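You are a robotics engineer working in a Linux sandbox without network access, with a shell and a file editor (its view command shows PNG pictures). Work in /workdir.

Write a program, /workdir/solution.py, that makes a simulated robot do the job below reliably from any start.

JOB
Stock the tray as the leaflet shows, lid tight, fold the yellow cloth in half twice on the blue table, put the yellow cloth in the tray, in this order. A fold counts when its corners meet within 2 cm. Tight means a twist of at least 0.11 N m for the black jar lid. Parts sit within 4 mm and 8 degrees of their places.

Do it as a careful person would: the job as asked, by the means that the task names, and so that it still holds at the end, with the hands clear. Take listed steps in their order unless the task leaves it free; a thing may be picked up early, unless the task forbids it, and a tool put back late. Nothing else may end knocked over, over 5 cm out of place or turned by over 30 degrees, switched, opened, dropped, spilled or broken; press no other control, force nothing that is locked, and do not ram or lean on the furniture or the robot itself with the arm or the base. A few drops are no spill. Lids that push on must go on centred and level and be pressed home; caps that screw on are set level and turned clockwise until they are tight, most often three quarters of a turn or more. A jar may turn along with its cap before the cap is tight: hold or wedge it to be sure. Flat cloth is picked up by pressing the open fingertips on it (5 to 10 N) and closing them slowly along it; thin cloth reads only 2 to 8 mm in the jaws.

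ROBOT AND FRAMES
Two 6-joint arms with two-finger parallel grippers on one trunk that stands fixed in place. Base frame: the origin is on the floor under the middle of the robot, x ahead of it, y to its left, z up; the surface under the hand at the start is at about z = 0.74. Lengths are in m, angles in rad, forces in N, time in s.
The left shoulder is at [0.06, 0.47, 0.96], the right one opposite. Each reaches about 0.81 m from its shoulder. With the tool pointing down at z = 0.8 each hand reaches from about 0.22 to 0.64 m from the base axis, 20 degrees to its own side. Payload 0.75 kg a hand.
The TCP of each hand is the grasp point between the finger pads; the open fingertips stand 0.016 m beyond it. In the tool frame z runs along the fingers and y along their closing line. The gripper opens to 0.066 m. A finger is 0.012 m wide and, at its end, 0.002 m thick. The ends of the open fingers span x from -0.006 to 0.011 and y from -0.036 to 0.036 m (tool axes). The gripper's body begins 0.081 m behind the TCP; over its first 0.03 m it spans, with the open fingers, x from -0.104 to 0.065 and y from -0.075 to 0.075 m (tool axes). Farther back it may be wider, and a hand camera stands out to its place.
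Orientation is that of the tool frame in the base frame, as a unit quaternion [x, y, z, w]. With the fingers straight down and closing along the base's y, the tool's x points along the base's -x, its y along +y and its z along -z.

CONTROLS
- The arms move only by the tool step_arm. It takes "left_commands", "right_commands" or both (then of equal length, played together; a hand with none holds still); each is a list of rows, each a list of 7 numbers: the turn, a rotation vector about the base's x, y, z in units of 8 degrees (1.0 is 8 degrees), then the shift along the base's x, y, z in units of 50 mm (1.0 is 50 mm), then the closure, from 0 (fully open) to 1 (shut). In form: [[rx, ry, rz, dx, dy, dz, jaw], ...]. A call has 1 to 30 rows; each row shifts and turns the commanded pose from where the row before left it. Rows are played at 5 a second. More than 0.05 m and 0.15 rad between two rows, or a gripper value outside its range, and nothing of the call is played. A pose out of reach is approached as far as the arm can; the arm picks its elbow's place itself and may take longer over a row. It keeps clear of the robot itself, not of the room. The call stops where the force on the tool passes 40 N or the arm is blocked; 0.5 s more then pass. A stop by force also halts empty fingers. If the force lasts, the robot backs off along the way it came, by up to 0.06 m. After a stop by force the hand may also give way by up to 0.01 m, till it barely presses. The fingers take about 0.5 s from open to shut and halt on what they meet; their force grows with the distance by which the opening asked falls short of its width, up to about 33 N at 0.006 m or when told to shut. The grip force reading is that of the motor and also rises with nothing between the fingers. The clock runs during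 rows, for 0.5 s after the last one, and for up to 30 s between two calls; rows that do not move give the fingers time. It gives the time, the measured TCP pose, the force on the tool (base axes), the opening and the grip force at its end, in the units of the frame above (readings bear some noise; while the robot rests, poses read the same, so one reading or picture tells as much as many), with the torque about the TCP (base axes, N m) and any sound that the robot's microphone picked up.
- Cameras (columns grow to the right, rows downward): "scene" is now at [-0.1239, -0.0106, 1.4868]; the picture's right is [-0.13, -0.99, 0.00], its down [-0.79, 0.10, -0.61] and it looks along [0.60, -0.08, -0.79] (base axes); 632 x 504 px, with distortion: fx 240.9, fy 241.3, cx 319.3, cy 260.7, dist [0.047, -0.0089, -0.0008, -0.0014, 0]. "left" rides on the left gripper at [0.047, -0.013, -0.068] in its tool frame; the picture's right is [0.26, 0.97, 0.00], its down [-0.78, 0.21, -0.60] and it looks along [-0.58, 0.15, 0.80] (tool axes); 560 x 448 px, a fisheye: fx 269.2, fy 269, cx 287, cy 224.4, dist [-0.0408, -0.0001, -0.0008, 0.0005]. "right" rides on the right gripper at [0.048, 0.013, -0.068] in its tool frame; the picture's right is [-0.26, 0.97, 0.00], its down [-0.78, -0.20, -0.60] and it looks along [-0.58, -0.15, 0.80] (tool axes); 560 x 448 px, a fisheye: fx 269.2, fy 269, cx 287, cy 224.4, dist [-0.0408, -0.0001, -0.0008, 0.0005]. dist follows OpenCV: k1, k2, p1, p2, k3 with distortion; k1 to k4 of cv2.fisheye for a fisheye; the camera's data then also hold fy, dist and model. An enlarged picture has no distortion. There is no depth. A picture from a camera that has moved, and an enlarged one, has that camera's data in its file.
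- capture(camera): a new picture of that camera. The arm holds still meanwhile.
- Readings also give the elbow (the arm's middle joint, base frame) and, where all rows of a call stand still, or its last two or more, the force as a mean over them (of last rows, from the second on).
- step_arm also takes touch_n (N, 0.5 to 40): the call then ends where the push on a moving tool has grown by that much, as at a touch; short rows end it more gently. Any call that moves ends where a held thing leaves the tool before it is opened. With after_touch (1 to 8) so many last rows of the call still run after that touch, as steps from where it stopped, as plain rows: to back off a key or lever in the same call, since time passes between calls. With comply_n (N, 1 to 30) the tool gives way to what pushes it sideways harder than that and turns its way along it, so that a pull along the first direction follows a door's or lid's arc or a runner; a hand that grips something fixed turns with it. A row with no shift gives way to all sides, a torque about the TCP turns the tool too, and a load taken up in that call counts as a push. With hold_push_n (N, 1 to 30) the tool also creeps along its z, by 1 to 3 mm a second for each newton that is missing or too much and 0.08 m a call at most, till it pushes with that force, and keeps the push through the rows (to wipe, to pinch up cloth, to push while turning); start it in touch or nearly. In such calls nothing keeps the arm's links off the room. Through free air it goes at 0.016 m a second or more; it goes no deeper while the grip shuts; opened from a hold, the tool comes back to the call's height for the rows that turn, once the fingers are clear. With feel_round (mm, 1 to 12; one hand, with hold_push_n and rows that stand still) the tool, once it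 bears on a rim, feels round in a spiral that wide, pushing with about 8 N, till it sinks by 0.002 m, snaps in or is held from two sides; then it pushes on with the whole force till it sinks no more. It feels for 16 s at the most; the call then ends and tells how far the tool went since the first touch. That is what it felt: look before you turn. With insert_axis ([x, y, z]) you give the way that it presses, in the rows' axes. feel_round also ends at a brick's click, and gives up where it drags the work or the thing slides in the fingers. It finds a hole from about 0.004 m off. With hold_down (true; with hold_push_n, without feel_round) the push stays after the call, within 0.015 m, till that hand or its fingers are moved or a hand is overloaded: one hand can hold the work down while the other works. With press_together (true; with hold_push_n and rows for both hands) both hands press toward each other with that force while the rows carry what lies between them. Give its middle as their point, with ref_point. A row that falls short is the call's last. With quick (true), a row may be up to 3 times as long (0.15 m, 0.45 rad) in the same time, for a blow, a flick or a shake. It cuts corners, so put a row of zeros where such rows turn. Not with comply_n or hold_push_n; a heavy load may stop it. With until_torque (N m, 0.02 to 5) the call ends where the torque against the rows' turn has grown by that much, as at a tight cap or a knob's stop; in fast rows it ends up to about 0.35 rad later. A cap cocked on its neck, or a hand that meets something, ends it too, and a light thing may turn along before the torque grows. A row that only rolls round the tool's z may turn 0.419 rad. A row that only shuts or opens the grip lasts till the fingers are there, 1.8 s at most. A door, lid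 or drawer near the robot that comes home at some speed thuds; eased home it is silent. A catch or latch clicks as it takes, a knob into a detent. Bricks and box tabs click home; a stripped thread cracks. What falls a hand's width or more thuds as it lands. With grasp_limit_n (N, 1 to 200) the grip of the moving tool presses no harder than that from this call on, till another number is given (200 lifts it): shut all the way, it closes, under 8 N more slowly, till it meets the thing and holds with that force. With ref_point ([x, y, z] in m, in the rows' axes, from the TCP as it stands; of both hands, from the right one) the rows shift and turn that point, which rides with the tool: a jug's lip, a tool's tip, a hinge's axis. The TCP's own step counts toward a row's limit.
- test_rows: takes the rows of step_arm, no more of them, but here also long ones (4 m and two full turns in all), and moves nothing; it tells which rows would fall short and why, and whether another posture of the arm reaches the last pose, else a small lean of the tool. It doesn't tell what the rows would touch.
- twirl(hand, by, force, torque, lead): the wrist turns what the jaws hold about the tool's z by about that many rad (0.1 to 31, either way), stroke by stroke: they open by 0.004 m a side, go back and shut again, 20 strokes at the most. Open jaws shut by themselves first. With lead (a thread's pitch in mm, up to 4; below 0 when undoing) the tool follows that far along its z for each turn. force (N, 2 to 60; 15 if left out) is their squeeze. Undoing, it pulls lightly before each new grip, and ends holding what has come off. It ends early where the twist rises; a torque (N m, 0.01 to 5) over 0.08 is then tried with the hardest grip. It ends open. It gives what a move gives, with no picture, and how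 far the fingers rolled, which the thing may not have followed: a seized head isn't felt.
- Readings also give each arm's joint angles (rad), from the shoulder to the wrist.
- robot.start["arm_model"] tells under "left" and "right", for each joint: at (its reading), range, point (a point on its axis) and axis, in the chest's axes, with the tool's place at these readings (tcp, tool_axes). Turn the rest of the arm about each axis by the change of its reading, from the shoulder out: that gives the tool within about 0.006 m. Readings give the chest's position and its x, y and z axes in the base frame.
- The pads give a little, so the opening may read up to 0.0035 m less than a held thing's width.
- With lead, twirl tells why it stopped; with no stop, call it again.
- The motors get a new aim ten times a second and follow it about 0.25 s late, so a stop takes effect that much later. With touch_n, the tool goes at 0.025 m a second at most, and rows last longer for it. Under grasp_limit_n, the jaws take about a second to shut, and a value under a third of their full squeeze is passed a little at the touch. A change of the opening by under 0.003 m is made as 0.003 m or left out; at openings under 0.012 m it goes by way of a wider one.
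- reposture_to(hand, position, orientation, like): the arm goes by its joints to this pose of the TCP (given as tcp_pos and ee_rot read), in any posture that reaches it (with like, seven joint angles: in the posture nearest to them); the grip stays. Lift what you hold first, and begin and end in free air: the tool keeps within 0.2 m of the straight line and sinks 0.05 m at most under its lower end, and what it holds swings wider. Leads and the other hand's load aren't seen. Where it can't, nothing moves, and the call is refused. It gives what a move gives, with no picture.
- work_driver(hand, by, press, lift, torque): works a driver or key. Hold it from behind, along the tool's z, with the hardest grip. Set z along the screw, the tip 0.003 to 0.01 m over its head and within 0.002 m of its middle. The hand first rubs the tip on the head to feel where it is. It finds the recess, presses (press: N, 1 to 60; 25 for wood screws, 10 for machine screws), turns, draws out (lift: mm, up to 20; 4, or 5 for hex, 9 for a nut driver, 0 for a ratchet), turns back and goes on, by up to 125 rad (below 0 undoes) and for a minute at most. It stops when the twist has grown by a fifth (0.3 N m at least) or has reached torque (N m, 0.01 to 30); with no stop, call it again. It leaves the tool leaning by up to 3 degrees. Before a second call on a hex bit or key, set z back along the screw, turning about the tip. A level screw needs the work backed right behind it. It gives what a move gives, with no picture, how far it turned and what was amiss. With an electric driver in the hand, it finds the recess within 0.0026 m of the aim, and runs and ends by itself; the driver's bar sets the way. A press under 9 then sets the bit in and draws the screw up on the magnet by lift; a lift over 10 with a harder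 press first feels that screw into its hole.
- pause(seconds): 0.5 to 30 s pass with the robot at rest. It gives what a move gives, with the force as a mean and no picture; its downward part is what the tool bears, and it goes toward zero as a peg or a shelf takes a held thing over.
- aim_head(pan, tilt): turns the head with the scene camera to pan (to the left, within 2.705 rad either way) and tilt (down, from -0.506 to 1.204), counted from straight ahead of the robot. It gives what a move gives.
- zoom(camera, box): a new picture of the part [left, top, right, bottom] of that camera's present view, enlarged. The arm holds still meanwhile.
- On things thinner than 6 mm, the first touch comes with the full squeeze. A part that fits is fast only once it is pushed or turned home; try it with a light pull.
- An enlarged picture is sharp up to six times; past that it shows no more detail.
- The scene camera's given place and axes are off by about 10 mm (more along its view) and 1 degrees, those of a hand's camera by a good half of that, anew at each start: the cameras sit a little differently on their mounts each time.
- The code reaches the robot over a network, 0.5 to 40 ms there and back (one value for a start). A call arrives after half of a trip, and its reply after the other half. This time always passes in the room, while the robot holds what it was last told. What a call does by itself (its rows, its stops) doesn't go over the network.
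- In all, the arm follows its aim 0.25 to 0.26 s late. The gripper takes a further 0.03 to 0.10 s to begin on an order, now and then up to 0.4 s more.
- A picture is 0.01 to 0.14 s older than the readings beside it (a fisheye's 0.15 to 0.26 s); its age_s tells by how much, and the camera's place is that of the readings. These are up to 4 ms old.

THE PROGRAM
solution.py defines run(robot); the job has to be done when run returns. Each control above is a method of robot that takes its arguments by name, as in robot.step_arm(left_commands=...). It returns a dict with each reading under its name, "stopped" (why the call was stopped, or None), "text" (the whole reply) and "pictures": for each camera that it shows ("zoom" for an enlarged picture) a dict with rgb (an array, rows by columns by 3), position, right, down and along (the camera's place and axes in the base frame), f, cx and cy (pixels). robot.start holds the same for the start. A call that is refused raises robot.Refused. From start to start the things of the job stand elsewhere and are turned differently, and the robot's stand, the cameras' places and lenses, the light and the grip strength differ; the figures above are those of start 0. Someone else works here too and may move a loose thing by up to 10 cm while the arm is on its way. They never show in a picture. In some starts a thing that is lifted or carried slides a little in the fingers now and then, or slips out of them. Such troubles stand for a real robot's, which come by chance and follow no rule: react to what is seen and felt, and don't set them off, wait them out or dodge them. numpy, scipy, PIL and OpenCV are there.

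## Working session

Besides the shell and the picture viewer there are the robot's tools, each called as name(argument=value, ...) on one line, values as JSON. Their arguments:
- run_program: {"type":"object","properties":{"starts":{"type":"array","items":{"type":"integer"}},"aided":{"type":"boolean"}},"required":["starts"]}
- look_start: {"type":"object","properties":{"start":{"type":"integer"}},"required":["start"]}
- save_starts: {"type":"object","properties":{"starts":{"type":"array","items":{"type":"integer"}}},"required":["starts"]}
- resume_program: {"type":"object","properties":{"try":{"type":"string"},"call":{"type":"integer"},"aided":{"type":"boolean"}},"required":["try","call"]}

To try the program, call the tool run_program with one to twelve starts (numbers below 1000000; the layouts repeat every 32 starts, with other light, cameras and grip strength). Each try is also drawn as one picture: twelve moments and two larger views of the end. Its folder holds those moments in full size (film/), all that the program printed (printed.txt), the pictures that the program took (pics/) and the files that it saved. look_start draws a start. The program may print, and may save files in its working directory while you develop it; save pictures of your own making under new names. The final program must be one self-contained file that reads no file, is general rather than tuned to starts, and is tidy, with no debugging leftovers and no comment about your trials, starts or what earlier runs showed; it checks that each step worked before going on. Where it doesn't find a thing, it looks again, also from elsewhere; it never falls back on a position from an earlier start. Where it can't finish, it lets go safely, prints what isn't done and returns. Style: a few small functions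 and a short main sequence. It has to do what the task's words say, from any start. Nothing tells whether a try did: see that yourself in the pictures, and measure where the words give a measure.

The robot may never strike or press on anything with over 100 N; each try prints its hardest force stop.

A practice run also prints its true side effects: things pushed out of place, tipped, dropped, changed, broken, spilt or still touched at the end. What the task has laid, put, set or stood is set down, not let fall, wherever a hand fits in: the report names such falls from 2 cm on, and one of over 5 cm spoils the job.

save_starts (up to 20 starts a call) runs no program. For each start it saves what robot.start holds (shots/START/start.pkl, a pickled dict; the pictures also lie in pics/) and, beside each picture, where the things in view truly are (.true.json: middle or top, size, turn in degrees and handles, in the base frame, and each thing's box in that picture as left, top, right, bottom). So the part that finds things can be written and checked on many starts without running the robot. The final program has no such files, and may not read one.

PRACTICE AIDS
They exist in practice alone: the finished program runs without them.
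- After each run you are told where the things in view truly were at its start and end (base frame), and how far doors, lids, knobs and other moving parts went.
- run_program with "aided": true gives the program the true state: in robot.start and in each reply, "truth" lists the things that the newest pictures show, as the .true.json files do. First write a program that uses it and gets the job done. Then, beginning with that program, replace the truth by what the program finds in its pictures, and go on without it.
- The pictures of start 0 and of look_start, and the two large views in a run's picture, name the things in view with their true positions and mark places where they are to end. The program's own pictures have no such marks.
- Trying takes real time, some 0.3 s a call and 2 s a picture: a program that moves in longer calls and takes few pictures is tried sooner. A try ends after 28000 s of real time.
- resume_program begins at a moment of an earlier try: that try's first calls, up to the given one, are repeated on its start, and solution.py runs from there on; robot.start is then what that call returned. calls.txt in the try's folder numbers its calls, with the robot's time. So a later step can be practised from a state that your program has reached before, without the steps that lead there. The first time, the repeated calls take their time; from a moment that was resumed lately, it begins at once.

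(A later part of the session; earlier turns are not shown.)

```bash
cd /workdir; cat src/85_handling.py
```

```text
# ---------------------------------------------------------------- handling the cloth

SPANS = {1: 0.03, 2: 0.049, 4: 0.04}  # by layers: how far apart the fingers are set down for a pinch
PRELOAD = 2
SPRING = {1: 0.014, 2: 0.014}  # by layers: how far a pinched edge springs out when the fingers let go
TRAILS = 0.24  # how far behind the hands the far end of a laid cloth lies
TILT = {1: 40, 2: 12}  # by layers: fingers that point along the cloth by so many degrees leave less of a kink in it


class Pick(namedtuple("Pick", "cost spot pose span")):
    """A tool pose from which the fingers, set down a span apart, pinch the cloth at a spot."""

    def moved(self, by):
        return self._replace(pose=shifted(self.pose, by), spot=self.spot._replace(at=self.spot.at + by, rim=self.spot.rim + by))


def fingertips(arm):
    return apply(arm.pose, TIPS)


def level(point, height=0.0):
    return np.r_[point[:2], TABLE + height]


def holding(*arms):
    return all(arm.closure == 1 and arm.width > 0.0008 for arm in arms)


def heading_of(arm, turn=0.0):
    """The hand's heading after turning it by some degrees, as far as its wrist can roll all over the table."""
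    ahead = bearing(arm.pose[:3, 3] - arm.shoulder)
    heading = ahead + wrapped(bearing(np.cross(arm.pose[:3, 1], UP)) - ahead) + turn
    return np.clip(heading, -130 - 35 * arm.sign, 130 - 35 * arm.sign)


def reaching(arm, grip):
    """Tool pose for this pose of the fingertips, tilted outward as far as the reach needs."""
    axis = unit(np.cross(grip[:3, 3] - arm.shoulder, UP))
    poses = [nudged(grip, np.r_[0, 0, 0, np.radians(tilt) * axis]) @ frame(-TIPS) for tilt in range(0, 75, 3)]
    return next((pose for pose in poses if arm.stretch(pose) < REACH - 0.018), poses[-1])


def carry(grips, way, speed=0.2):
    """Take the cloth through the poses of the way, in which `grips` gives each hand's fingertips."""
    def misses(pose):
        return max(length(fingertips(arm) - (pose @ grip)[:3, 3]) for arm, grip in grips.items())

    for _ in range(3):  # near the end of its reach, an arm's own friction can stop a move
        stopped = together({arm: [reaching(arm, pose @ grip) for pose in way] for arm, grip in grips.items()}, speed)
        if not holding(*grips) or not stopped and misses(way[-1]) < 0.015:
            break
        way = way[np.argmin([misses(pose) for pose in way]):]
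    if not holding(*grips) or misses(way[-1]) > 0.025:
        raise Trouble("the cloth could not be carried")


def draw_along(arm, points, turn=0.0, speed=0.2):
    carry({arm: tool((0, 0, 0), heading_of(arm, turn))}, [frame(point) for point in points], speed)


def pinching(bench, arm, spot, heading, lean, things):
    """A way to close the fingers over the rim at a spot, with the outer one on the table."""
    span, rise = SPANS[spot.layers], THICK * (spot.layers - 0.4)
    centre = frame(level(spot.at + (0.008 - span / 2) * spot.out, rise / 2), rise / span * np.cross(UP, spot.out))
    toe = TIPS + (np.clip(lean / 800, -0.006, 0.007), 0, 0)  # a leaning finger stands on its corner
    pose = centre @ tool((0, 0, 0), heading, lean) @ frame(-toe)
    roll = abs(wrapped(heading - bearing(spot.at - arm.shoulder))) / 90
    cost = effort(arm, pose, span, things) if bench.on_table(spot.at + 0.008 * spot.out) else np.inf
    return Pick(cost + abs(lean) / 12 + roll ** 2 + max(arm.stretch(pose) - 0.57, 0) * 100, spot, pose, span)


def best_pinching(bench, arm, spots, headings=None, leans=(0, 10, 20, -10, -20, 28, 36)):
    things, best = bench.obstacles(), Pick(np.inf, None, None, None)
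    for lean in leans:
        for spot in spots if abs(lean) / 12 < best.cost else ():
            picks = [pinching(bench, arm, spot, heading, lean, things) for heading in headings or bearing(spot.out) + np.array([90, -90])]
            best = min(best, *picks, key=lambda pick: pick.cost)
    return best


def bearing_down(*arms, sliding=None):
    """Options of a move that presses straight down: the soft arms are aimed aslant, but not along a way of sliding."""
    aslant = sum(unit(arm.give(-UP)) for arm in arms)
    return {"hold_push_n": 6, "insert_axis": unit(aslant if sliding is None else aslant - sliding * (sliding @ aslant)).tolist()}


def sweep(arm, spot):
    """Bear down on the open fingertips and close them, while the inner one keeps its place and the outer one the table."""
    arm.play(arm.rest(5), **bearing_down(arm))
    start, span, arm.drive[1] = arm.pose, arm.width, 1
    inward, rise = np.array([0, -np.sign(start[:3, 1] @ spot.out), 0]) / 2, THICK * (spot.layers - 0.4)
    pivot = frame(apply(start, TIPS + span * inward) + arm.give(-PRELOAD * spot.out))
    widths = np.linspace(span, 0, 10)
    rolls = [rise * (1 / max(width, 0.018) - 1 / max(span, 0.018)) * np.cross(UP, spot.out) for width in widths]
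    poses = [pivot @ frame(turn=roll) @ frame(turn=turn_of(start)) @ frame(-TIPS - width * inward) for width, roll in zip(widths, rolls)]
    rows, arm.closure = arm.rows(poses + poses[-1:], [1] * 11), 1.0
    rows = [row[:6] + [closure_for(width)] for row, width in zip(rows, [span, *widths])]
    stopped = arm.play(rows + arm.rest(2), **bearing_down(arm, sliding=spot.out))
    trace("sweep", arm.side, arm.width, "moved", np.round(1000 * (fingertips(arm) - apply(start, TIPS)), 1), "of", round(500 * span), arm.force, (stopped or "")[:40])  #DEV
    if arm.width > 0.012:
        arm.closure = closure_for(arm.width)


def pinch(bench, arm, pick, most=OPEN):
    """Pinch the cloth up where the hand's camera finds the spot; gives whether the hand holds it."""
    for attempt in range(3 * (pick.cost < np.inf)):
        arm.closure = closure_for(pick.span)
        bench.travel(arm, arm.within_reach(pick.pose @ frame((0, 0, -0.09))))
        radius = length(pick.spot.rim - pick.spot.at).max() + 0.06
        shift, miss = Outline(bench, arm.look(), pick.spot.at, radius, pick.spot.layers).shift_of(pick.spot)
        trace("spot", arm.side, pick.spot.at, np.round(shift * 1000), round(miss * 1000, 1))  #DEV
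        if miss > 0.0045:
            break
        pick = pick.moved(shift)
        arm.move(raised(pick.pose, 0.03))
        arm.lower(shifted(pick.pose, unit(arm.give(UP)) * (0.004 + 0.001 * pick.spot.layers)))
        for _ in range(2):
            if arm.closure < 1:
                sweep(arm, pick.spot)
        trace("off", np.round(1000 * (fingertips(arm) - apply(pick.pose, TIPS) + pick.span / 2 * pick.spot.out), 1))  #DEV
        arm.rise(0.008)
        arm.look(); trace("pinch", arm.side, pick.spot.at, round(bearing(pick.spot.out)), np.round(pick.pose[:3, 2], 2), "width", arm.width, attempt, "tips", fingertips(arm), "truth", cloth_truth(arm))  #DEV
        if holding(arm) and (arm.width < most or attempt):
            return True
        pick = pick.moved(-0.006 * (not holding(arm)) * pick.spot.out)
        release(arm, width=pick.span)
    return False


def pinch_all(bench, picks):
    return all(pinch(bench, arm, pick) for arm, pick in picks.items())


def release(*arms, width=0.04, back=0.045):
    for arm in arms:
        arm.closure = closure_for(width)
    poses = {arm: raised(arm.pose, width / 2 * abs(arm.pose[2, 1])) for arm in arms}  # a tilted hand's lower finger sinks
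    together({arm: [pose] * 4 + [arm.within_reach(raised(pose @ frame(-back * UP), up)) for up in (0, 0.07)]
              for arm, pose in poses.items()}, 0.12)


def put_down(bench):
    """Whatever the hands still hold of the cloth, lay it on the free table."""
    for arm in bench.arms[::-1]:
        if holding(arm) and not (arm is bench.right and holding(bench.left)):
            way = [level(fingertips(arm), 0.4), bench.spot(0.12, 0.15, 0.4), bench.spot(0.25, 0.22 + 0.1 * arm.sign, 0.04)]
            together({arm: [reaching(arm, tool(point, heading_of(arm))) for point in way]})
        release(arm)
        bench.park(arm)


def aside(bench, y, least):
    """How far from the tray to work so as to be at this y between the arms, but at least so far."""
    return max(y - bench.spot(0, 0)[1], least)


def between(bench):
    """The level pose between the two pinches whose y axis points from the right one to the left one."""
    left, right = map(fingertips, bench.arms)
    return frame((left + right) / 2, np.radians(bearing(left - right) - 90) * UP)


def lay(bench, grips, y, drop, end, tilt=0):
    """Let the cloth hang by this drop before the table, and draw it over the near edge till the hands are at `end`."""
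    path = (0.07, drop + 0.05, 0), (-0.03, drop + 0.03, 0), (-0.03, drop - 0.05, 0), (0.1, drop - 0.09, tilt / 3), (end, 0.11, tilt)
    start, way = between(bench), [bench.desk @ frame((x, apply(inv(bench.desk), bench.spot(0, y))[1], z), (0, -np.radians(a), 0)) for x, z, a in path]
    start[2, 3] = max(start[2, 3] + 0.1, TABLE + 0.14)
    carry(grips, [nudged(start, part * gap(start, way[0])) for part in np.linspace(0, 1, 5)] + way[1:2])
    carry(grips, way[2:], 0.12)


def lay_out(bench, margin, drop):
    """Lay the cloth out from whatever the hands hold; the right one keeps this margin from the tray."""
    yaw, span = bearing(bench.desk[:3, 0]), min(length(fingertips(bench.left) - fingertips(bench.right)), 0.34)
    turn, apart = wrapped(yaw - bearing(between(bench)[:3, 0])), np.clip((0.27 - span) * 5, 0, 0.5)
    trace("apart", round(span, 3), round(turn))  #DEV
    grips = {arm: frame((0, arm.sign * span / 2, 0), (-arm.sign * apart, 0, 0)) @ tool((0, 0, 0), heading_of(arm, turn) - yaw)
             for arm in bench.arms}
    lay(bench, grips, margin + span / 2, drop, drop - 0.025)


def set_down(bench):
    """Draw the cloth out to its end, lower it as far as there is room for the hands, and open the right one."""
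    things, paths = bench.obstacles(), {}
    for arm in bench.arms:
        poses = [reaching(arm, tool(level(fingertips(arm) + (0.12 - z) * 0.7 * bench.desk[:3, 0], z), heading_of(arm)))
                 for z in np.arange(0.02, 0.1, 0.01)]
        paths[arm] = [next((pose for pose in poses if clearance(pose, 0.05, things) > 0.008), arm.pose)]
    together(paths, 0.12)
    release(bench.right)


# ---------------------------------------------------------------- spreading the cloth

# two tips and the picks to take them: none for a left hand that keeps its hold, only the left one's to fetch the right tip
Chord = namedtuple("Chord", "cost picks left right")


def shake_out(bench, anchor):
    """Lift the cloth by a tip with the left hand, let it hang, and draw it out on the table, keeping hold.

    What lies farthest from where it was held before (the anchor) is likely to be a corner. Gives the tip's doubt."""
    arm, way, outline = bench.left, unit(bench.spot(0.3, 0.4) - bench.spot(0, 0)), see_cloth(bench)
    tips, choices = list(outline.tips()), []
    fars = [0.2 if anchor is None else length(tip.at - anchor) for tip in tips]
    for tip, far in zip(tips, fars):
        pick = best_pinching(bench, arm, outline.spots(tip))
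        doubt = min(tip.doubt, 1) if far > max(0.25, max(fars) - 0.02) else tip.doubt + 1
        choices.append((pick.cost / 4 + doubt + 5 * (far < 0.12), doubt, pick))
    for _, doubt, pick in sorted(choices, key=lambda c: c[0])[:4]:
        if pinch(bench, arm, pick):
            start = bench.spot(0.03, aside(bench, -0.135, 0.02))
            draw_along(arm, [level(fingertips(arm), 0.04), level((pick.spot.at + outline.centre) / 2, 0.25)])
            path = [(0.12, 0.48), (0, 0.48), (0.03, 0.44), (0.13, 0.39), (0.29, 0.23), (0.445, 0.04), (0.465, 0.02)]
            turn = wrapped(2 * (bearing(way) - bearing(pick.spot.out))) / 2
            draw_along(arm, [level(start + far * way, z) for far, z in path], turn, 0.17)
            return doubt
    raise Trouble("the cloth could not be picked up")


def hands_apart(one, other):
    return all(hand_distance(apply(inv(a) @ b, BODY), OPEN).min() > 0.02 for a, b in ((one, other), (other, one)))


def chords(bench, outline, anchor, known):
    """Pairs of places by which the cloth may hang open. What is `known` of a tip counts more than its looks."""
    left, right = bench.arms
    tips = [tip._replace(doubt=min([tip.doubt, 3] + [k.doubt for k in known if length(k.at - tip.at) < 0.06]))
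            for tip in outline.tips()]
    lefts = [({left: best_pinching(bench, left, outline.spots(tip))}, tip) for tip in tips] + [({}, anchor)] * bool(anchor)
    for fetching, tip in lefts[:len(tips)]:
        pick = best_pinching(bench, right, outline.spots(tip))
        for picks, other in lefts:
            far, doubts = length(other.at - tip.at), tip.doubt + min(other.doubt, 3)
            if far > 0.35 and other is anchor and outline.share < 0.7:  # opposite corners would fold it in two
                side = best_pinching(bench, right, outline.beside(tip, 0.09))
                yield Chord(side.cost / 4 + doubts + 2, {right: side}, other, tip._replace(doubt=3))
            if 0.18 < far < 0.35:
                cost = sum(p.cost / 4 + 1.5 for p in picks.values()) + np.clip(3 * (1 - outline.share), 0.3, 1.5) * doubts
                cost += abs(far - 0.305) / 0.04 + outline.bulge(tip.at, other.at) / 0.01 + 4 * (far < 0.29 and outline.share > 0.6)
                if not known:
                    yield Chord(cost + fetching[left].cost / 4 + 3.5, fetching, other, tip)
                if cost + pick.cost < np.inf and (other.at - tip.at) @ bench.desk[:3, 1] > -0.05:
                    if hands_apart(pick.pose, picks[left].pose if picks else left.pose):
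                        yield Chord(cost + pick.cost / 4, {**picks, right: pick}, other, tip)


def fetch(bench, chord):
    """Draw the tip in the left hand to where the right one can take it; gives the places of the chord's tips then."""
    arm, goal = bench.left, bench.spot(0.06, aside(bench, -0.1, 0.07))
    away = chord.left.at - goal
    turn = wrapped(2 * (bearing(away) - bearing(chord.picks[arm].spot.out))) / 2
    draw_along(arm, [level(fingertips(arm), 0.04), level(goal + 0.03 * unit(away), 0.04), level(goal, 0.015)], turn, 0.15)
    release(arm)
    return [chord.right._replace(at=goal), chord.left._replace(at=goal + unit(away) * min(length(away), 0.3))]


def free_edge(bench, outline):
    """The picks at the two ends of the cloth's near edge, if that lies flat, whole and within reach."""
    end = outline.end(-bench.desk[:3, 0], 0.06)
    trace("step", round(outline.share, 2), "end", round(end.width, 3), round(end.flaw, 3), round(bearing(end.pose[:3, 0])))  #DEV
    if outline.share > 0.6 and abs(end.width - SIDE) < 0.028 and end.flaw < 0.02:
        picks = {arm: best_pinching(bench, arm, [outline.on_end(end, arm.sign, INSET)], [bearing(end.pose[:3, 0]) + 90 * arm.sign])
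                 for arm in bench.arms}
        return picks if all(pick.cost < np.inf for pick in picks.values()) else None


def spread(bench):
    """Open the cloth out until one of its edges lies free towards the robot; gives the picks at its two ends."""
    left, doubt, lays, known = bench.left, 3, 0, []
    for _ in range(18):
        bench.park(*[arm for arm in bench.arms if not holding(arm)])
        outline, anchor = see_cloth(bench), Tip(level(fingertips(left)), None, doubt) if holding(left) else None
        snap(bench, "spread", outline)  #DEV
        edge = free_edge(bench, outline)
        good = [chord for chord in chords(bench, outline, anchor, known) if chord.cost < 11] if not edge and lays < 4 else []
        chord, known = min(good, key=lambda chord: chord.cost, default=None), []
        trace("chord", *((round(chord.cost, 1), {a.side: p.spot.at.round(2)[:2] for a, p in chord.picks.items()}, round(chord.left.doubt, 1), round(chord.right.doubt, 1)) if chord else ()))  #DEV
        if anchor and (not chord or left in chord.picks):
            release(left)
        if edge:
            return edge
        if not chord:
            bench.park()
            doubt, lays = shake_out(bench, anchor and anchor.at), 0
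        elif not pinch_all(bench, chord.picks):
            release(*chord.picks)
            lays += 0.5
        elif bench.right not in chord.picks:
            known, lays = fetch(bench, chord), lays + 0.5
        else:
            margin, drop = (0.05, 0.29) if chord.right.doubt < 2 or outline.share > 0.7 else (0.1, 0.26)
            lay_out(bench, aside(bench, -0.11, margin), drop)
            set_down(bench)
            doubt, lays = chord.left.doubt + 0.5, lays + 1
    raise Trouble("the cloth could not be spread out")


# ---------------------------------------------------------------- folding the cloth

def take_end(bench, picks, most, stances):
    """Pinch an end of the cloth with both hands; gives their grips, at most so far apart, with these headings and leans."""
    if not pinch_all(bench, picks):
        raise Trouble("the cloth could not be picked up")
    span = min(length(fingertips(bench.left) - fingertips(bench.right)) + 0.004, most)
    return {arm: tool((0, arm.sign * span / 2, 0), *stance) for arm, stance in zip(bench.arms, stances)}


def fold(bench, grips, layers, y, sideways):
    """Lay the cloth out, bring the held end back onto the one that trails, and let go; gives the cloth's outline."""
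    lay(bench, grips, y, 0.315 - 0.015 * layers, max(TRUNK[0] + 0.085 + TILT[layers] / 600 - bench.desk[0, 3], 0.025) + TRAILS, VARIANT['lay'][layers])
    if layers == 2: v = bench.look(bench.spot(0.1, y), 0.09); trace('laid', (0,), cloth_truth(), [a.width for a in bench.arms]); draw('laid', v.rgb)  #DEV
    outline = see_cloth(bench, layers)
    end = outline.end(-between(bench)[:3, 0])
    bites = {arm: TRAILS + apply(inv(end.pose), fingertips(arm))[0] for arm in grips}  # beyond the usual
    snap(bench, "lay", outline)  #DEV
    trace("trailing", layers, round(end.width, 3), round(end.flaw, 3), round(bearing(end.pose[:3, 0])), np.round(list(bites.values()), 3), end.pose[:3, 3].round(4))  #DEV
    if abs(end.width - SIDE / layers) > 0.02 or end.flaw > 0.022 or max(bites.values()) > 0.045:
        raise Trouble("the cloth did not lie flat")
    grips = {arm: frame(((layers - 1) * bites[arm], 0, 0), (0, -np.radians(TILT[layers]), 0)) @ grip for arm, grip in grips.items()}
    goal = end.pose @ frame((-SPRING[layers], -sideways(end), 0), np.pi * UP)
    carry(grips, [goal @ frame((x, 0, z)) for x, z in ((0.14, 0.115), (0.05, 0.065), (0.015, 0.018 + 0.004 * layers))], 0.1)
    carry(grips, [goal @ frame((0, 0, 0.004 + 0.004 * layers))], 0.05)
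    snap(bench, "held")  #DEV
    release(*grips, width=SPANS[layers], back=0.02)
    bench.park()
    return see_cloth(bench, 2 * layers)


def first_fold(bench):
    """Fold the cloth so that its corners meet near the robot."""
    grips = take_end(bench, spread(bench), SIDE - 2 * INSET, ((-90, 0), (90, 0)))
    outline = fold(bench, grips, 1, aside(bench, 0.06, 0.2), lambda end: 0)
    snap(bench, "fold1", outline)  #DEV
    return outline


def bear_on(bench, grips, width):
    """Press on the cloth with the fingertips at these poses, so far apart."""
    for arm, grip in grips.items():
        arm.closure, pose = closure_for(width), reaching(arm, grip)
        bench.travel(arm, arm.within_reach(raised(pose, 0.035)))
        arm.lower(raised(pose, 0.006))
    play_both({arm: arm.rest(5) for arm in grips}, **bearing_down(*grips))
    for arm in grips:
        arm.drive[1] = 1
        trace("bear", arm.side, fingertips(arm), np.round(1000 * (fingertips(arm) - grips[arm][:3, 3]), 1), arm.force)  #DEV


def lift(*arms):
    together({arm: [arm.within_reach(raised(arm.pose, 0.05))] for arm in arms}, 0.12)


def turn_strip(bench, outline):
    """Slide the strip round under two fingertips, till its right end faces the robot."""
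    start = outline.end(-bench.desk[:3, 0], 0.1).pose @ frame((-SIDE / 4, 0, 0), np.pi * UP)
    goal = frame(bench.spot(0.185, aside(bench, 0.085, 0.2), start[2, 3] - TABLE), turn_of(bench.desk) - np.pi / 2 * UP)
    grips = {arm: tool((0, 0.12 * arm.sign, 0), 130 - 40 * arm.sign) for arm in bench.arms}
    bear_on(bench, {arm: start @ grip for arm, grip in grips.items()}, 0)
    way = [nudged(start, gap(start, goal) * np.repeat([min(1.4 * part, 1), part], 3)) for part in np.linspace(0, 1, 7)[1:]]
    spots = {arm: shifted(grip, apply(inv(start), fingertips(arm)) - grip[:3, 3]) for arm, grip in grips.items()}
    together({arm: [reaching(arm, pose @ grip) for pose in way] for arm, grip in spots.items()}, 0.11, **bearing_down(*grips, sliding=np.eye(3)[0]))
    lift(*grips)
    bench.park()
    outline = see_cloth(bench, 2)
    snap(bench, "turned", outline)  #DEV
    return outline


def second_fold(bench, outline):
    """Fold the strip with the hands leaning apart, so that its corners meet near the robot."""
    (left, right), insets = bench.arms, (0.026, 0.013)
    end = outline.end(-bench.desk[:3, 0], 0.25)
    ahead = bearing(end.pose[:3, 0]) + 180
    trace("strip", round(outline.share, 3), round(end.width, 3), round(end.flaw, 3), round(bearing(end.pose[:3, 0])), end.pose[:3, 3].round(4))  #DEV
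    for arm, inset, leans, most in zip(bench.arms, insets, ((0, -6), (-8, -14, -20, -26)), (0.0055, OPEN)):
        if not pinch(bench, arm, best_pinching(bench, arm, [outline.on_end(end, arm.sign, inset)], [ahead + 90 * arm.sign], leans), most):
            raise Trouble("the cloth could not be picked up")
        if arm is left:
            left.move(tool(fingertips(left), ahead + 90, -26) @ frame(-TIPS), speed=0.15)
    span = min((fingertips(right) - fingertips(left)) @ end.pose[:3, 1] + 0.004, SIDE / 2 - sum(insets))
    grips = {arm: tool((0, arm.sign * span / 2, 0), 90 * arm.sign, -18) for arm in bench.arms}
    snap(bench, "gathered")  #DEV
    outline = fold(bench, grips, 2, aside(bench, -0.01, 0.125), lambda end: end.width / 2 - insets[0] - span / 2)
    snap(bench, "fold2", outline)  #DEV
    return outline


def stow(bench, outline):
    """Draw the folded cloth by its last crease round and over the tray's wall, so that its layers stay flat."""
    arm, end = bench.right, outline.end(bench.desk[:3, 0])
    spot = outline.on_end(end, 1, end.width / 2)
    if not pinch(bench, arm, best_pinching(bench, arm, [spot], [bearing(spot.out) + 90], (12, 20, 28, 36, 44))):
        raise Trouble("the folded cloth could not be picked up")
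    snap(bench, "stow1")  #DEV
    well, height = bench.tray.pose @ frame((*Tray.WELL, 0)), 0.055
    (x, y, _), yaw = apply(inv(well), spot.at - SIDE / 4 * spot.out), np.radians(wrapped(bearing(spot.out) - bearing(well[:3, 0])))
    way = [frame((x + 0.05 * np.sin(a), y - 0.05 + 0.05 * np.cos(a), height), (yaw * (1 - a / 1.57) - a) * UP) for a in np.linspace(0, 1.57, 6)]
    way += [frame((0, y, z), -1.57 * UP) for y, z in ((0.03, height), (-0.005, 0.02))]
    for part in (way[:2], way[2:]):
        carry({arm: tool((SIDE / 4 - 0.032, 0, 0), 90, 12)}, [well @ pose for pose in part], 0.08)
    release(arm, width=0.05)
    bench.park()
    snap(bench, "end")  #DEV
```

```bash
cd /workdir; cat src/60_bench.py src/80_cloth.py; cat exp/full.py
```

```text
# ---------------------------------------------------------------- the bench: calibration and map

LEAFLET_UP = np.array([0.55, 0, 1])  # the slope of the leaflet's face
TRUNK = (0.175, 0.835)  # x of the front and z of the top of the deck between the arms


def looking(wrist, target, heading):
    """Tool pose with the wrist at a given place and the hand camera turned to the target."""
    pose = tool(wrist, heading)
    for _ in range(3):
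        have, want = pose[:3, :3] @ unit((-0.35, 0, 0.94)), unit(target - apply(pose, (0.047, 0, 0.132)))
        pose = nudged(pose, np.r_[0, 0, 0, np.cross(have, want)])
    return pose @ frame((0, 0, 0.2))


class Bench:
    """The robot at its table: both arms, the head camera and the tray, in one calibrated frame."""

    # wrist places and headings from which each hand camera looks at the tray to calibrate its arm
    SIGHTS = {"right": [((0.23, -0.40, 1.12), 10), ((0.23, -0.16, 1.04), 10), ((0.23, -0.16, 1.04), 90),
                        ((0.50, -0.18, 1.06), 90), ((0.50, -0.18, 1.11), -60), ((0.51, -0.40, 1.06), -30)],
              "left": [((0.30, 0.20, 1.14), 10), ((0.21, -0.05, 1.06), 10), ((0.21, -0.06, 1.02), -95),
                       ((0.39, 0.02, 1.06), -125), ((0.46, 0.10, 1.06), 10), ((0.48, 0.20, 1.06), -40)]}

    def __init__(self, robot):
        self.robot = robot
        self.left, self.right = self.arms = Arm(robot, "left"), Arm(robot, "right")
        self.head, self.correction, self.tray = None, np.eye(4), None
        self.bounds, self.desk, self.leaflet, self.heap = None, None, None, np.zeros((0, 3))
        self.parts = make_parts()
        self.loose = list(self.parts)

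    def park(self, *arms):
        """Take the hands up and aside, out of the head camera's way."""
        for arm in arms or self.arms:
            home = tool((0.3, 0.45 * arm.sign, 1.06))
            if length(gap(arm.pose, home)) > 0.05:
                arm.move(raised(arm.pose, max(TABLE + 0.17 - arm.pose[2, 3], 0)), home, speed=0.24)

    def look(self, centre=None, radius=0.1):
        """A head picture: the whole view, or enlarged to a ball of this radius."""
        if centre is None:
            self.head = self.robot.capture(camera="scene")["pictures"]["scene"]
            return View(self.head, self.correction)
        whole = View(self.head, self.correction)
        size = np.array(whole.rgb.shape[1::-1])
        depth = (centre - whole.eye) @ whole.pose[:3, 2]
        half = size * np.clip(self.head["f"] * radius / depth / size[1], 1 / 14, 0.49)
        middle = np.clip(whole.project(centre), half, size - half)
        box = [int(round(v)) for v in np.r_[middle - half, middle + half]]
        return View(self.robot.zoom(camera="scene", box=box)["pictures"]["zoom"], self.correction)

    def find_tray(self):
        """Find the tray, and by it the true pose of the head camera over the table."""
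        for pan, tilt in ((0.0, 0.88), (-0.35, 0.8), (0.35, 0.95)):
            self.robot.aim_head(pan=pan, tilt=tilt)
            self.tray = Tray(rough_tray(self.look()))
            view = self.look(self.tray.pose[:3, 3], 0.19)
            x, share = fit_shape([view], self.tray, lambda x: [view.pose @ inv(nudged(view.pose, x)) @ self.tray.pose],
                                 [0.03] * 6, reaches=(24, 12, 8, 5, 3, 2))
            trace("head", np.round(x * ([1e3] * 3 + [57] * 3), 1), share)  #DEV
            if share[0] > 0.5:
                self.correction = nudged(view.pose, x) @ inv(view.pose)
                return
        raise Trouble("the tray was not found")

    def track_tray(self):
        """Follow the tray if it has been moved; gives the picture of it."""
        for attempt in range(2):
            start = rough_tray(self.look()) if attempt else self.tray.pose
            view = self.look(start[:3, 3], 0.19)
            x, share = fit_shape([view], self.tray, lambda x: [nudged(start, np.r_[x[:2], 0, 0, 0, x[2]])],
                                 [0.02, 0.02, 0.05], reaches=(12, 8, 5, 3, 2))
            move = nudged(start, np.r_[x[:2], 0, 0, 0, x[2]]) @ inv(self.tray.pose)
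            trace("tray", share, np.round(x * 1000, 1))  #DEV
            if share[0] > 0.45:
                if length(apply(move, self.tray.hole("stick")) - self.tray.hole("stick")) > 0.002:
                    for thing in [self.tray] + [part for part in self.parts if part not in self.loose]:
                        thing.pose = move @ thing.pose
                break
        return view

    def calibrate(self):
        """Fit the arms' errors and the tray's place to hand pictures of the tray."""
        views, first = [], self.tray.pose
        for arm in self.arms:
            for wrist, heading in self.SIGHTS[arm.side]:
                arm.move(looking(wrist, apply(first, (0.03, 0, 0.02)), heading), speed=0.24)
                views.append((arm, arm.look()))
            self.park(arm)
        self.fit(views)

    def fit(self, views):
        first = self.tray.pose

        def parts(x):
            return {self.left: x[:18], self.right: x[18:36]}, nudged(first, np.r_[x[36:38], 0, 0, 0, x[38]])

        def place(x):
            errors, tray = parts(x)
            return [inv(arm.camera_correction(view.q, errors[arm])) @ tray for arm, view in views]

        x, shares = fit_shape([view for _, view in views], self.tray, place, np.r_[ARM_SPREAD, ARM_SPREAD, 0.02, 0.02, 0.03],
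                              reaches=(45, 30, 20, 12, 8, 5, 3, 2))
        errors, self.tray.pose = parts(x)
        self.left.error, self.right.error = errors[self.left], errors[self.right]
        self.correction = self.tray.pose @ inv(first) @ self.correction
        trace("calibrated", np.round(shares, 2), self.tray.pose[:3, 3], np.degrees(turn_of(self.tray.pose)))  #DEV
        for arm in self.arms: trace(arm.side, np.round(np.degrees(arm.error[:6]), 2), np.round(arm.error[6:] * 1000, 1))  #DEV
        if np.median(shares.reshape(2, -1), 1).min() < 0.55:
            raise Trouble("the hand cameras could not make out the tray")

    def map_table(self):
        """Find the blue table's bounds and the face of the leaflet that stands on it."""
        view, grid = self.look(), plane_grid((0.1, -0.8), (1.1, 0.8), 0.005, TABLE)
        pixels = view.project(grid)
        blue = (sample(view.likeness("table"), pixels) > 0.3) & view.contains(pixels)
        blue = grid[largest(blue) > 0]
        self.bounds = ConvexHull(blue[:, :2]).equations
        along = frame(turn=np.radians(wrapped(4 * cv2.minAreaRect(np.float32(blue[:, :2]))[2]) / 4) * UP)
        self.desk = along @ frame((np.percentile(apply(inv(along), blue)[:, 0], 0.5), 0, TABLE))
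        trace("desk", self.desk[:3, 3], np.degrees(turn_of(self.desk)[2]))  #DEV
        view = self.look(apply(self.tray.pose, (0.2, 0.2, 0.05)), 0.25)
        places = plane_grid(*apply(self.tray.pose, [(0.1, 0, 0), (0.3, 0.5, 0)])[:, :2], 0.005, TABLE).reshape(-1, 3)
        white, along = view.likeness("white"), np.linspace(0.01, 0.1, 8)[:, None]
        face = np.r_[along * (0, -2, 0) + 0.006 * LEAFLET_UP, along * LEAFLET_UP + (0, -0.006, 0)]
        beside = np.r_[along * (0, -2, 0) - (0.008, 0, 0), along * LEAFLET_UP + (0, 0.008, 0)]
        best = (-np.inf, None)
        for turn in (frame(turn=np.radians(yaw) * UP) for yaw in range(-12, 13, 2)):
            on, off = (sample(white, view.project(places[:, None] + apply(turn, p))).mean(1) for p in (face, beside))
            best = max(best, ((on - off).max(), shifted(turn, places[(on - off).argmax()])), key=lambda b: b[0])
        trace("leaflet", best[0], best[1][:3, 3], np.degrees(turn_of(best[1])[2]))  #DEV
        self.leaflet = apply(best[1], [(0, -y, 0) + z * LEAFLET_UP for y in np.linspace(0, 0.42, 29)
                                       for z in np.linspace(0, 0.265, 20)])

    def on_table(self, points, margin=0.0):
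        return (np.asarray(points)[..., :2] @ self.bounds[:, :2].T + self.bounds[:, 2]).max(-1) < -margin

    def spot(self, x, y, z=0.0):
        """The place x behind the table's near edge, y to the left of the tray and z over the table."""
        return apply(self.desk, (x, y + apply(inv(self.desk), self.tray.surface(0.02))[:, 1].max(), z))

    def table_places(self, step, margin=0.0):
        """Places on the table that the tray and the leaflet leave free."""
        places = plane_grid((0.15, -0.6), (0.85, 0.7), step, TABLE).reshape(-1, 3)
        places = places[self.on_table(places, margin) & ~self.tray.covers(places, margin)]
        return places[cKDTree(self.leaflet[:, :2]).query(places[:, :2])[0] > 0.012 + margin]

    def overlook(self):
        """Pictures of the table and the tray, the head's first, each with the places to search in it."""
        self.park()
        tray_view = self.track_tray()
        on_table, on_tray = self.table_places(0.004, 0.004), self.tray.surface(0.004)
        yield self.look(apply(self.tray.pose, (0.05, 0.33, 0.02)), 0.36), on_table
        yield tray_view, on_tray[on_tray[:, 2] < TABLE + 0.01]
        yield tray_view, on_tray[on_tray[:, 2] > TABLE + 0.01]
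        for arm, y in ((self.left, 0.4), (self.right, 0.15), (self.left, 0.2)):
            target = apply(self.tray.pose, (0, y, 0))
            self.travel(arm, looking(target + 0.38 * UP + 0.12 * unit(arm.shoulder - target), target,
                                     bearing(target - arm.shoulder)))
            view = arm.look()
            self.park(arm)
            yield view, on_table

    def survey(self, wanted, distrust=False):
        """Map the cloth and the loose parts anew, looking from elsewhere too until the wanted part is found."""
        for i, (view, places) in enumerate(self.overlook()):
            if i == 0:
                grid = plane_grid((0.15, -0.6), (0.85, 0.7), 0.01, TABLE + 0.01)
                cloth = (sample(view.likeness("cloth"), view.project(grid)) > 0.3) & self.on_table(grid)
                depth = cv2.distanceTransform(largest(cloth & ~self.tray.covers(grid, 0.03)), cv2.DIST_L2, 3)
                self.heap = (grid + np.minimum(0.012 * depth, 0.055)[..., None] * UP)[depth > 0]
            for part in self.loose if i == 0 else [wanted]:
                pose = part.search(view, places)
                part.pose = part.pose if pose is None and (i or part is not wanted) else pose
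            if wanted.pose is not None and (i or not distrust):
                return
        if wanted.pose is None:
            raise Trouble(f"the {wanted.name} was not found")

    def obstacles(self, but=None):
        parts = [apply(part.pose, part.surface()[0]) for part in self.parts if part is not but and part.pose is not None]
        return np.concatenate([self.tray.surface(), self.leaflet, self.heap, *parts])

    def travel(self, arm, goal, load=None):
        """Go to the goal over whatever is in the way. `load` is a carried part and its pose in the tool."""
        things = self.obstacles(load and load[0])
        tree = cKDTree(things)
        carried = apply(load[1], load[0].surface(0.01)[0]) if load else np.zeros((1, 3))
        start, level = arm.pose, max(arm.pose[2, 3], goal[2, 3])
        for lift in np.arange(0, 0.25, 0.02):
            ends = [arm.within_reach(raised(pose, level + lift - pose[2, 3])) for pose in (start, goal)]
            way = arm.swing(*ends)
            if all(clearance(pose, arm.width, things) > 0.015 and tree.query(apply(pose, carried))[0].min() > 0.022
                   and pose[2, 3] > level - 0.02 for pose in way):
                break
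        return arm.move(*way, goal, speed=0.24)


def clearance(pose, width, things):
    """How far the hand is from these points, and its body from the table and the robot's trunk."""
    x, _, z = apply(pose, BODY).T
    body = min(z.min() - TABLE, np.maximum(x - TRUNK[0], z - TRUNK[1]).min()) - 0.008
    return min(hand_distance(apply(inv(pose), things), width).min(), body)


# ---------------------------------------------------------------- seeing the cloth

SIDE, THICK = 0.32, 0.002  # of the square cloth
INSET = 0.011  # how far from a corner its edge is pinched

Spot = namedtuple("Spot", "at out layers rim")  # a place on the rim, the way out from there, and the rim round it
End = namedtuple("End", "pose width flaw")  # x points out of the middle of a square end; how far it is from square
Tip = namedtuple("Tip", "at sides doubt")  # the doubt is under 1.5 for a true corner lying flat


class Outline:
    """The cloth's outline on the table in one picture."""

    def __init__(self, bench, view, centre=(0.53, 0.1), radius=0.46, layers=1):
        grid = plane_grid(np.subtract(centre[:2], radius), np.add(centre[:2], radius), 0.001, TABLE + THICK * layers)
        pixels = view.project(grid)
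        rgb = sample(view.plain, pixels)
        yellow = (rgb[..., 0] + rgb[..., 1] - 2 * rgb[..., 2]) / (rgb.sum(-1) + 15) > 0.13
        shown = view.contains(pixels) & bench.on_table(grid, 0.002) & ~bench.tray.covers(grid - (0.012, 0, 0), 0.014)
        yellow = cv2.morphologyEx(np.uint8(yellow & shown & (rgb.sum(-1) > 75)), cv2.MORPH_OPEN, np.ones((2, 2)), anchor=(0, 0))
        rims = cv2.findContours(largest(yellow > 0), cv2.RETR_EXTERNAL, cv2.CHAIN_APPROX_NONE)[0]
        if not rims or len(rims[0]) < 100:
            raise Trouble("the cloth was not found")
        j, i = rims[0][:, 0].T
        self.share, self.centre = cv2.contourArea(rims[0]) / 1e6 / SIDE ** 2, grid[i, j].mean(0)
        free = cv2.erode(np.uint8(shown), np.ones((5, 5)), borderValue=0)[i, j] & ~view.hidden(grid[i, j])
        along = np.cumsum(np.r_[0, length(np.diff(cv2.blur(grid[i, j], (1, 5)), axis=0))])
        even = np.searchsorted(along, np.arange(0, along[-1], 0.001))
        self.points, self.free, self.view, self.layers = grid[i, j][even], free[even] > 0, view, layers

    def tips(self):
        """The outline's pointed places."""
        points = self.points
        before, after = np.roll(points, 12, 0) - points, np.roll(points, -12, 0) - points
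        sharp = (unit(before) * unit(after)).sum(1)
        peaks = sharp == np.max([np.roll(sharp, k) for k in range(-10, 11)], 0)
        for k in np.flatnonzero(peaks & (sharp > -0.7) & (np.cross(before, after)[:, 2] < 0)):
            arms = [(k + way * np.arange(4, 24)) % len(points) for way in (1, -1)]
            if self.free[np.concatenate(arms)].all():
                middles = np.array([points[arm].mean(0) for arm in arms])
                sides = unit([np.linspace(-1, 1, len(arm)) @ (points[arm] - points[k]) for arm in arms])
                bent = max(np.cross(points[arm] - middle, side)[:, 2].std() for arm, middle, side in zip(arms, middles, sides))
                meet = middles[0] + sides[0] * np.linalg.lstsq(sides.T * [1, -1], middles[1] - middles[0], rcond=None)[0][0]
                blunt, angle = length(points - meet).min(), np.degrees(np.arccos(np.clip(sides[0] @ sides[1], -1, 1)))
                at = meet if blunt < 0.003 else points[k]
                doubt = max(blunt + 2 * bent - 0.003, 0) / 0.002 + abs(angle - 90) / 10 + self.creases(at, sides)
                yield Tip(at, sides, doubt)

    def creases(self, at, sides):
        """How strongly shadows of folds or other layers show just inside a tip."""
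        patch = at + plane_grid((0.004, 0.004), (0.036, 0.036), 0.001, 0)[..., :2] @ sides
        shade = np.log(blur(sample(self.view.rgb, self.view.project(patch))[..., :2].sum(-1), 1.5) + 1)
        return np.clip((np.percentile(np.hypot(*np.gradient(shade)), 95) - 0.01) / 0.015, 0, 2.5)

    def spot(self, at, out, around=0.045):
        return Spot(at, out, self.layers, self.points[length(self.points - at) < around][::round(around / 0.015)])

    def spots(self, tip):
        """The two places beside a tip where the fingers can close along one of its sides."""
        wide = max(abs(np.cross(*tip.sides)[2]), 0.6)
        return [self.spot(tip.at + INSET / wide * edge, -side) for edge, side in (tip.sides, tip.sides[::-1])]

    def on_end(self, end, side, inset):
        """The place on a square end this far from its left (1) or right (-1) corner, as seen from outside."""
        return self.spot(apply(end.pose, (0, side * (inset - end.width / 2), 0)), end.pose[:3, 0])

    def beside(self, tip, far):
        """The two places on the rim this far from a tip."""
        k = length(self.points - tip.at).argmin()
        runs = [self.points[(k + round(way * far * 1000) + np.array([-15, 0, 15])) % len(self.points)] for way in (1, -1)]
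        return [self.spot(at, unit(np.cross(after - before, UP))) for before, at, after in runs]

    def bulge(self, start, end):
        """How far the rim keeps from the straight line between two of its places."""
        return cKDTree(self.points).query(np.linspace(start, end, 12)[2:-2])[0].max()

    def shift_of(self, spot):
        """How far the rim round a spot has to be shifted to lie on this outline, and how well it then does."""
        shifts = plane_grid((-0.03, -0.03), (0.03, 0.03), 0.001, 0).reshape(-1, 3)
        rim = spot.rim[self.view.contains(self.view.project(spot.rim))]
        misses = np.minimum(cKDTree(self.points).query(rim + shifts[:, None])[0], 0.006).mean(1)
        best = (misses + 0.02 * length(shifts)).argmin()
        return shifts[best], misses[best]

    def end(self, out, depth=0.1):
        """The best fit of a square end that faces about this way."""
        fits = []
        for turn in np.radians(bearing(out) + np.arange(-40, 40.1, 0.5)):
            x, y, _ = apply(frame(turn=-turn * UP), self.points).T
            x, y = x[x > x.max() - depth], y[x > x.max() - depth]
            front, left, right = (np.median(v[v > v.max() - 0.015]) for v in (x, y, -y))
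            misses = np.abs([x - front, y - left, y + right]).min(0)
            pose = frame(turn=turn * UP) @ frame((front, (left - right) / 2, self.centre[2]))
            fits.append((np.minimum(misses, 0.008).mean(), pose, left + right))
        _, pose, width = min(fits, key=lambda fit: fit[0])
        edge = [(0, y, 0) for y in np.linspace(-width, width, 30) / 2] + [(-0.035, y / 2, 0) for y in (-width, width)]
        return End(pose, width, cKDTree(self.points).query(apply(pose, edge))[0].max())


def see_cloth(bench, layers=1):
    return Outline(bench, bench.look(bench.spot(0.2, 0.3), 0.33), layers=layers)


VARIANT={'limit':950,'lay':{1:40,2:12}}
_run=run
def run(robot):
    k=int(abs(robot.start['right_tcp_pos'][0])*1e4+abs(robot.start['left_tcp_pos'][1])*1e4+abs(robot.start['left_ft_force'][0])*10)%2
    TILT[1]=(30,45)[k]; VARIANT['lay']={1:TILT[1],2:(12,36)[k]}
    print('variant',k); _run(robot)
```

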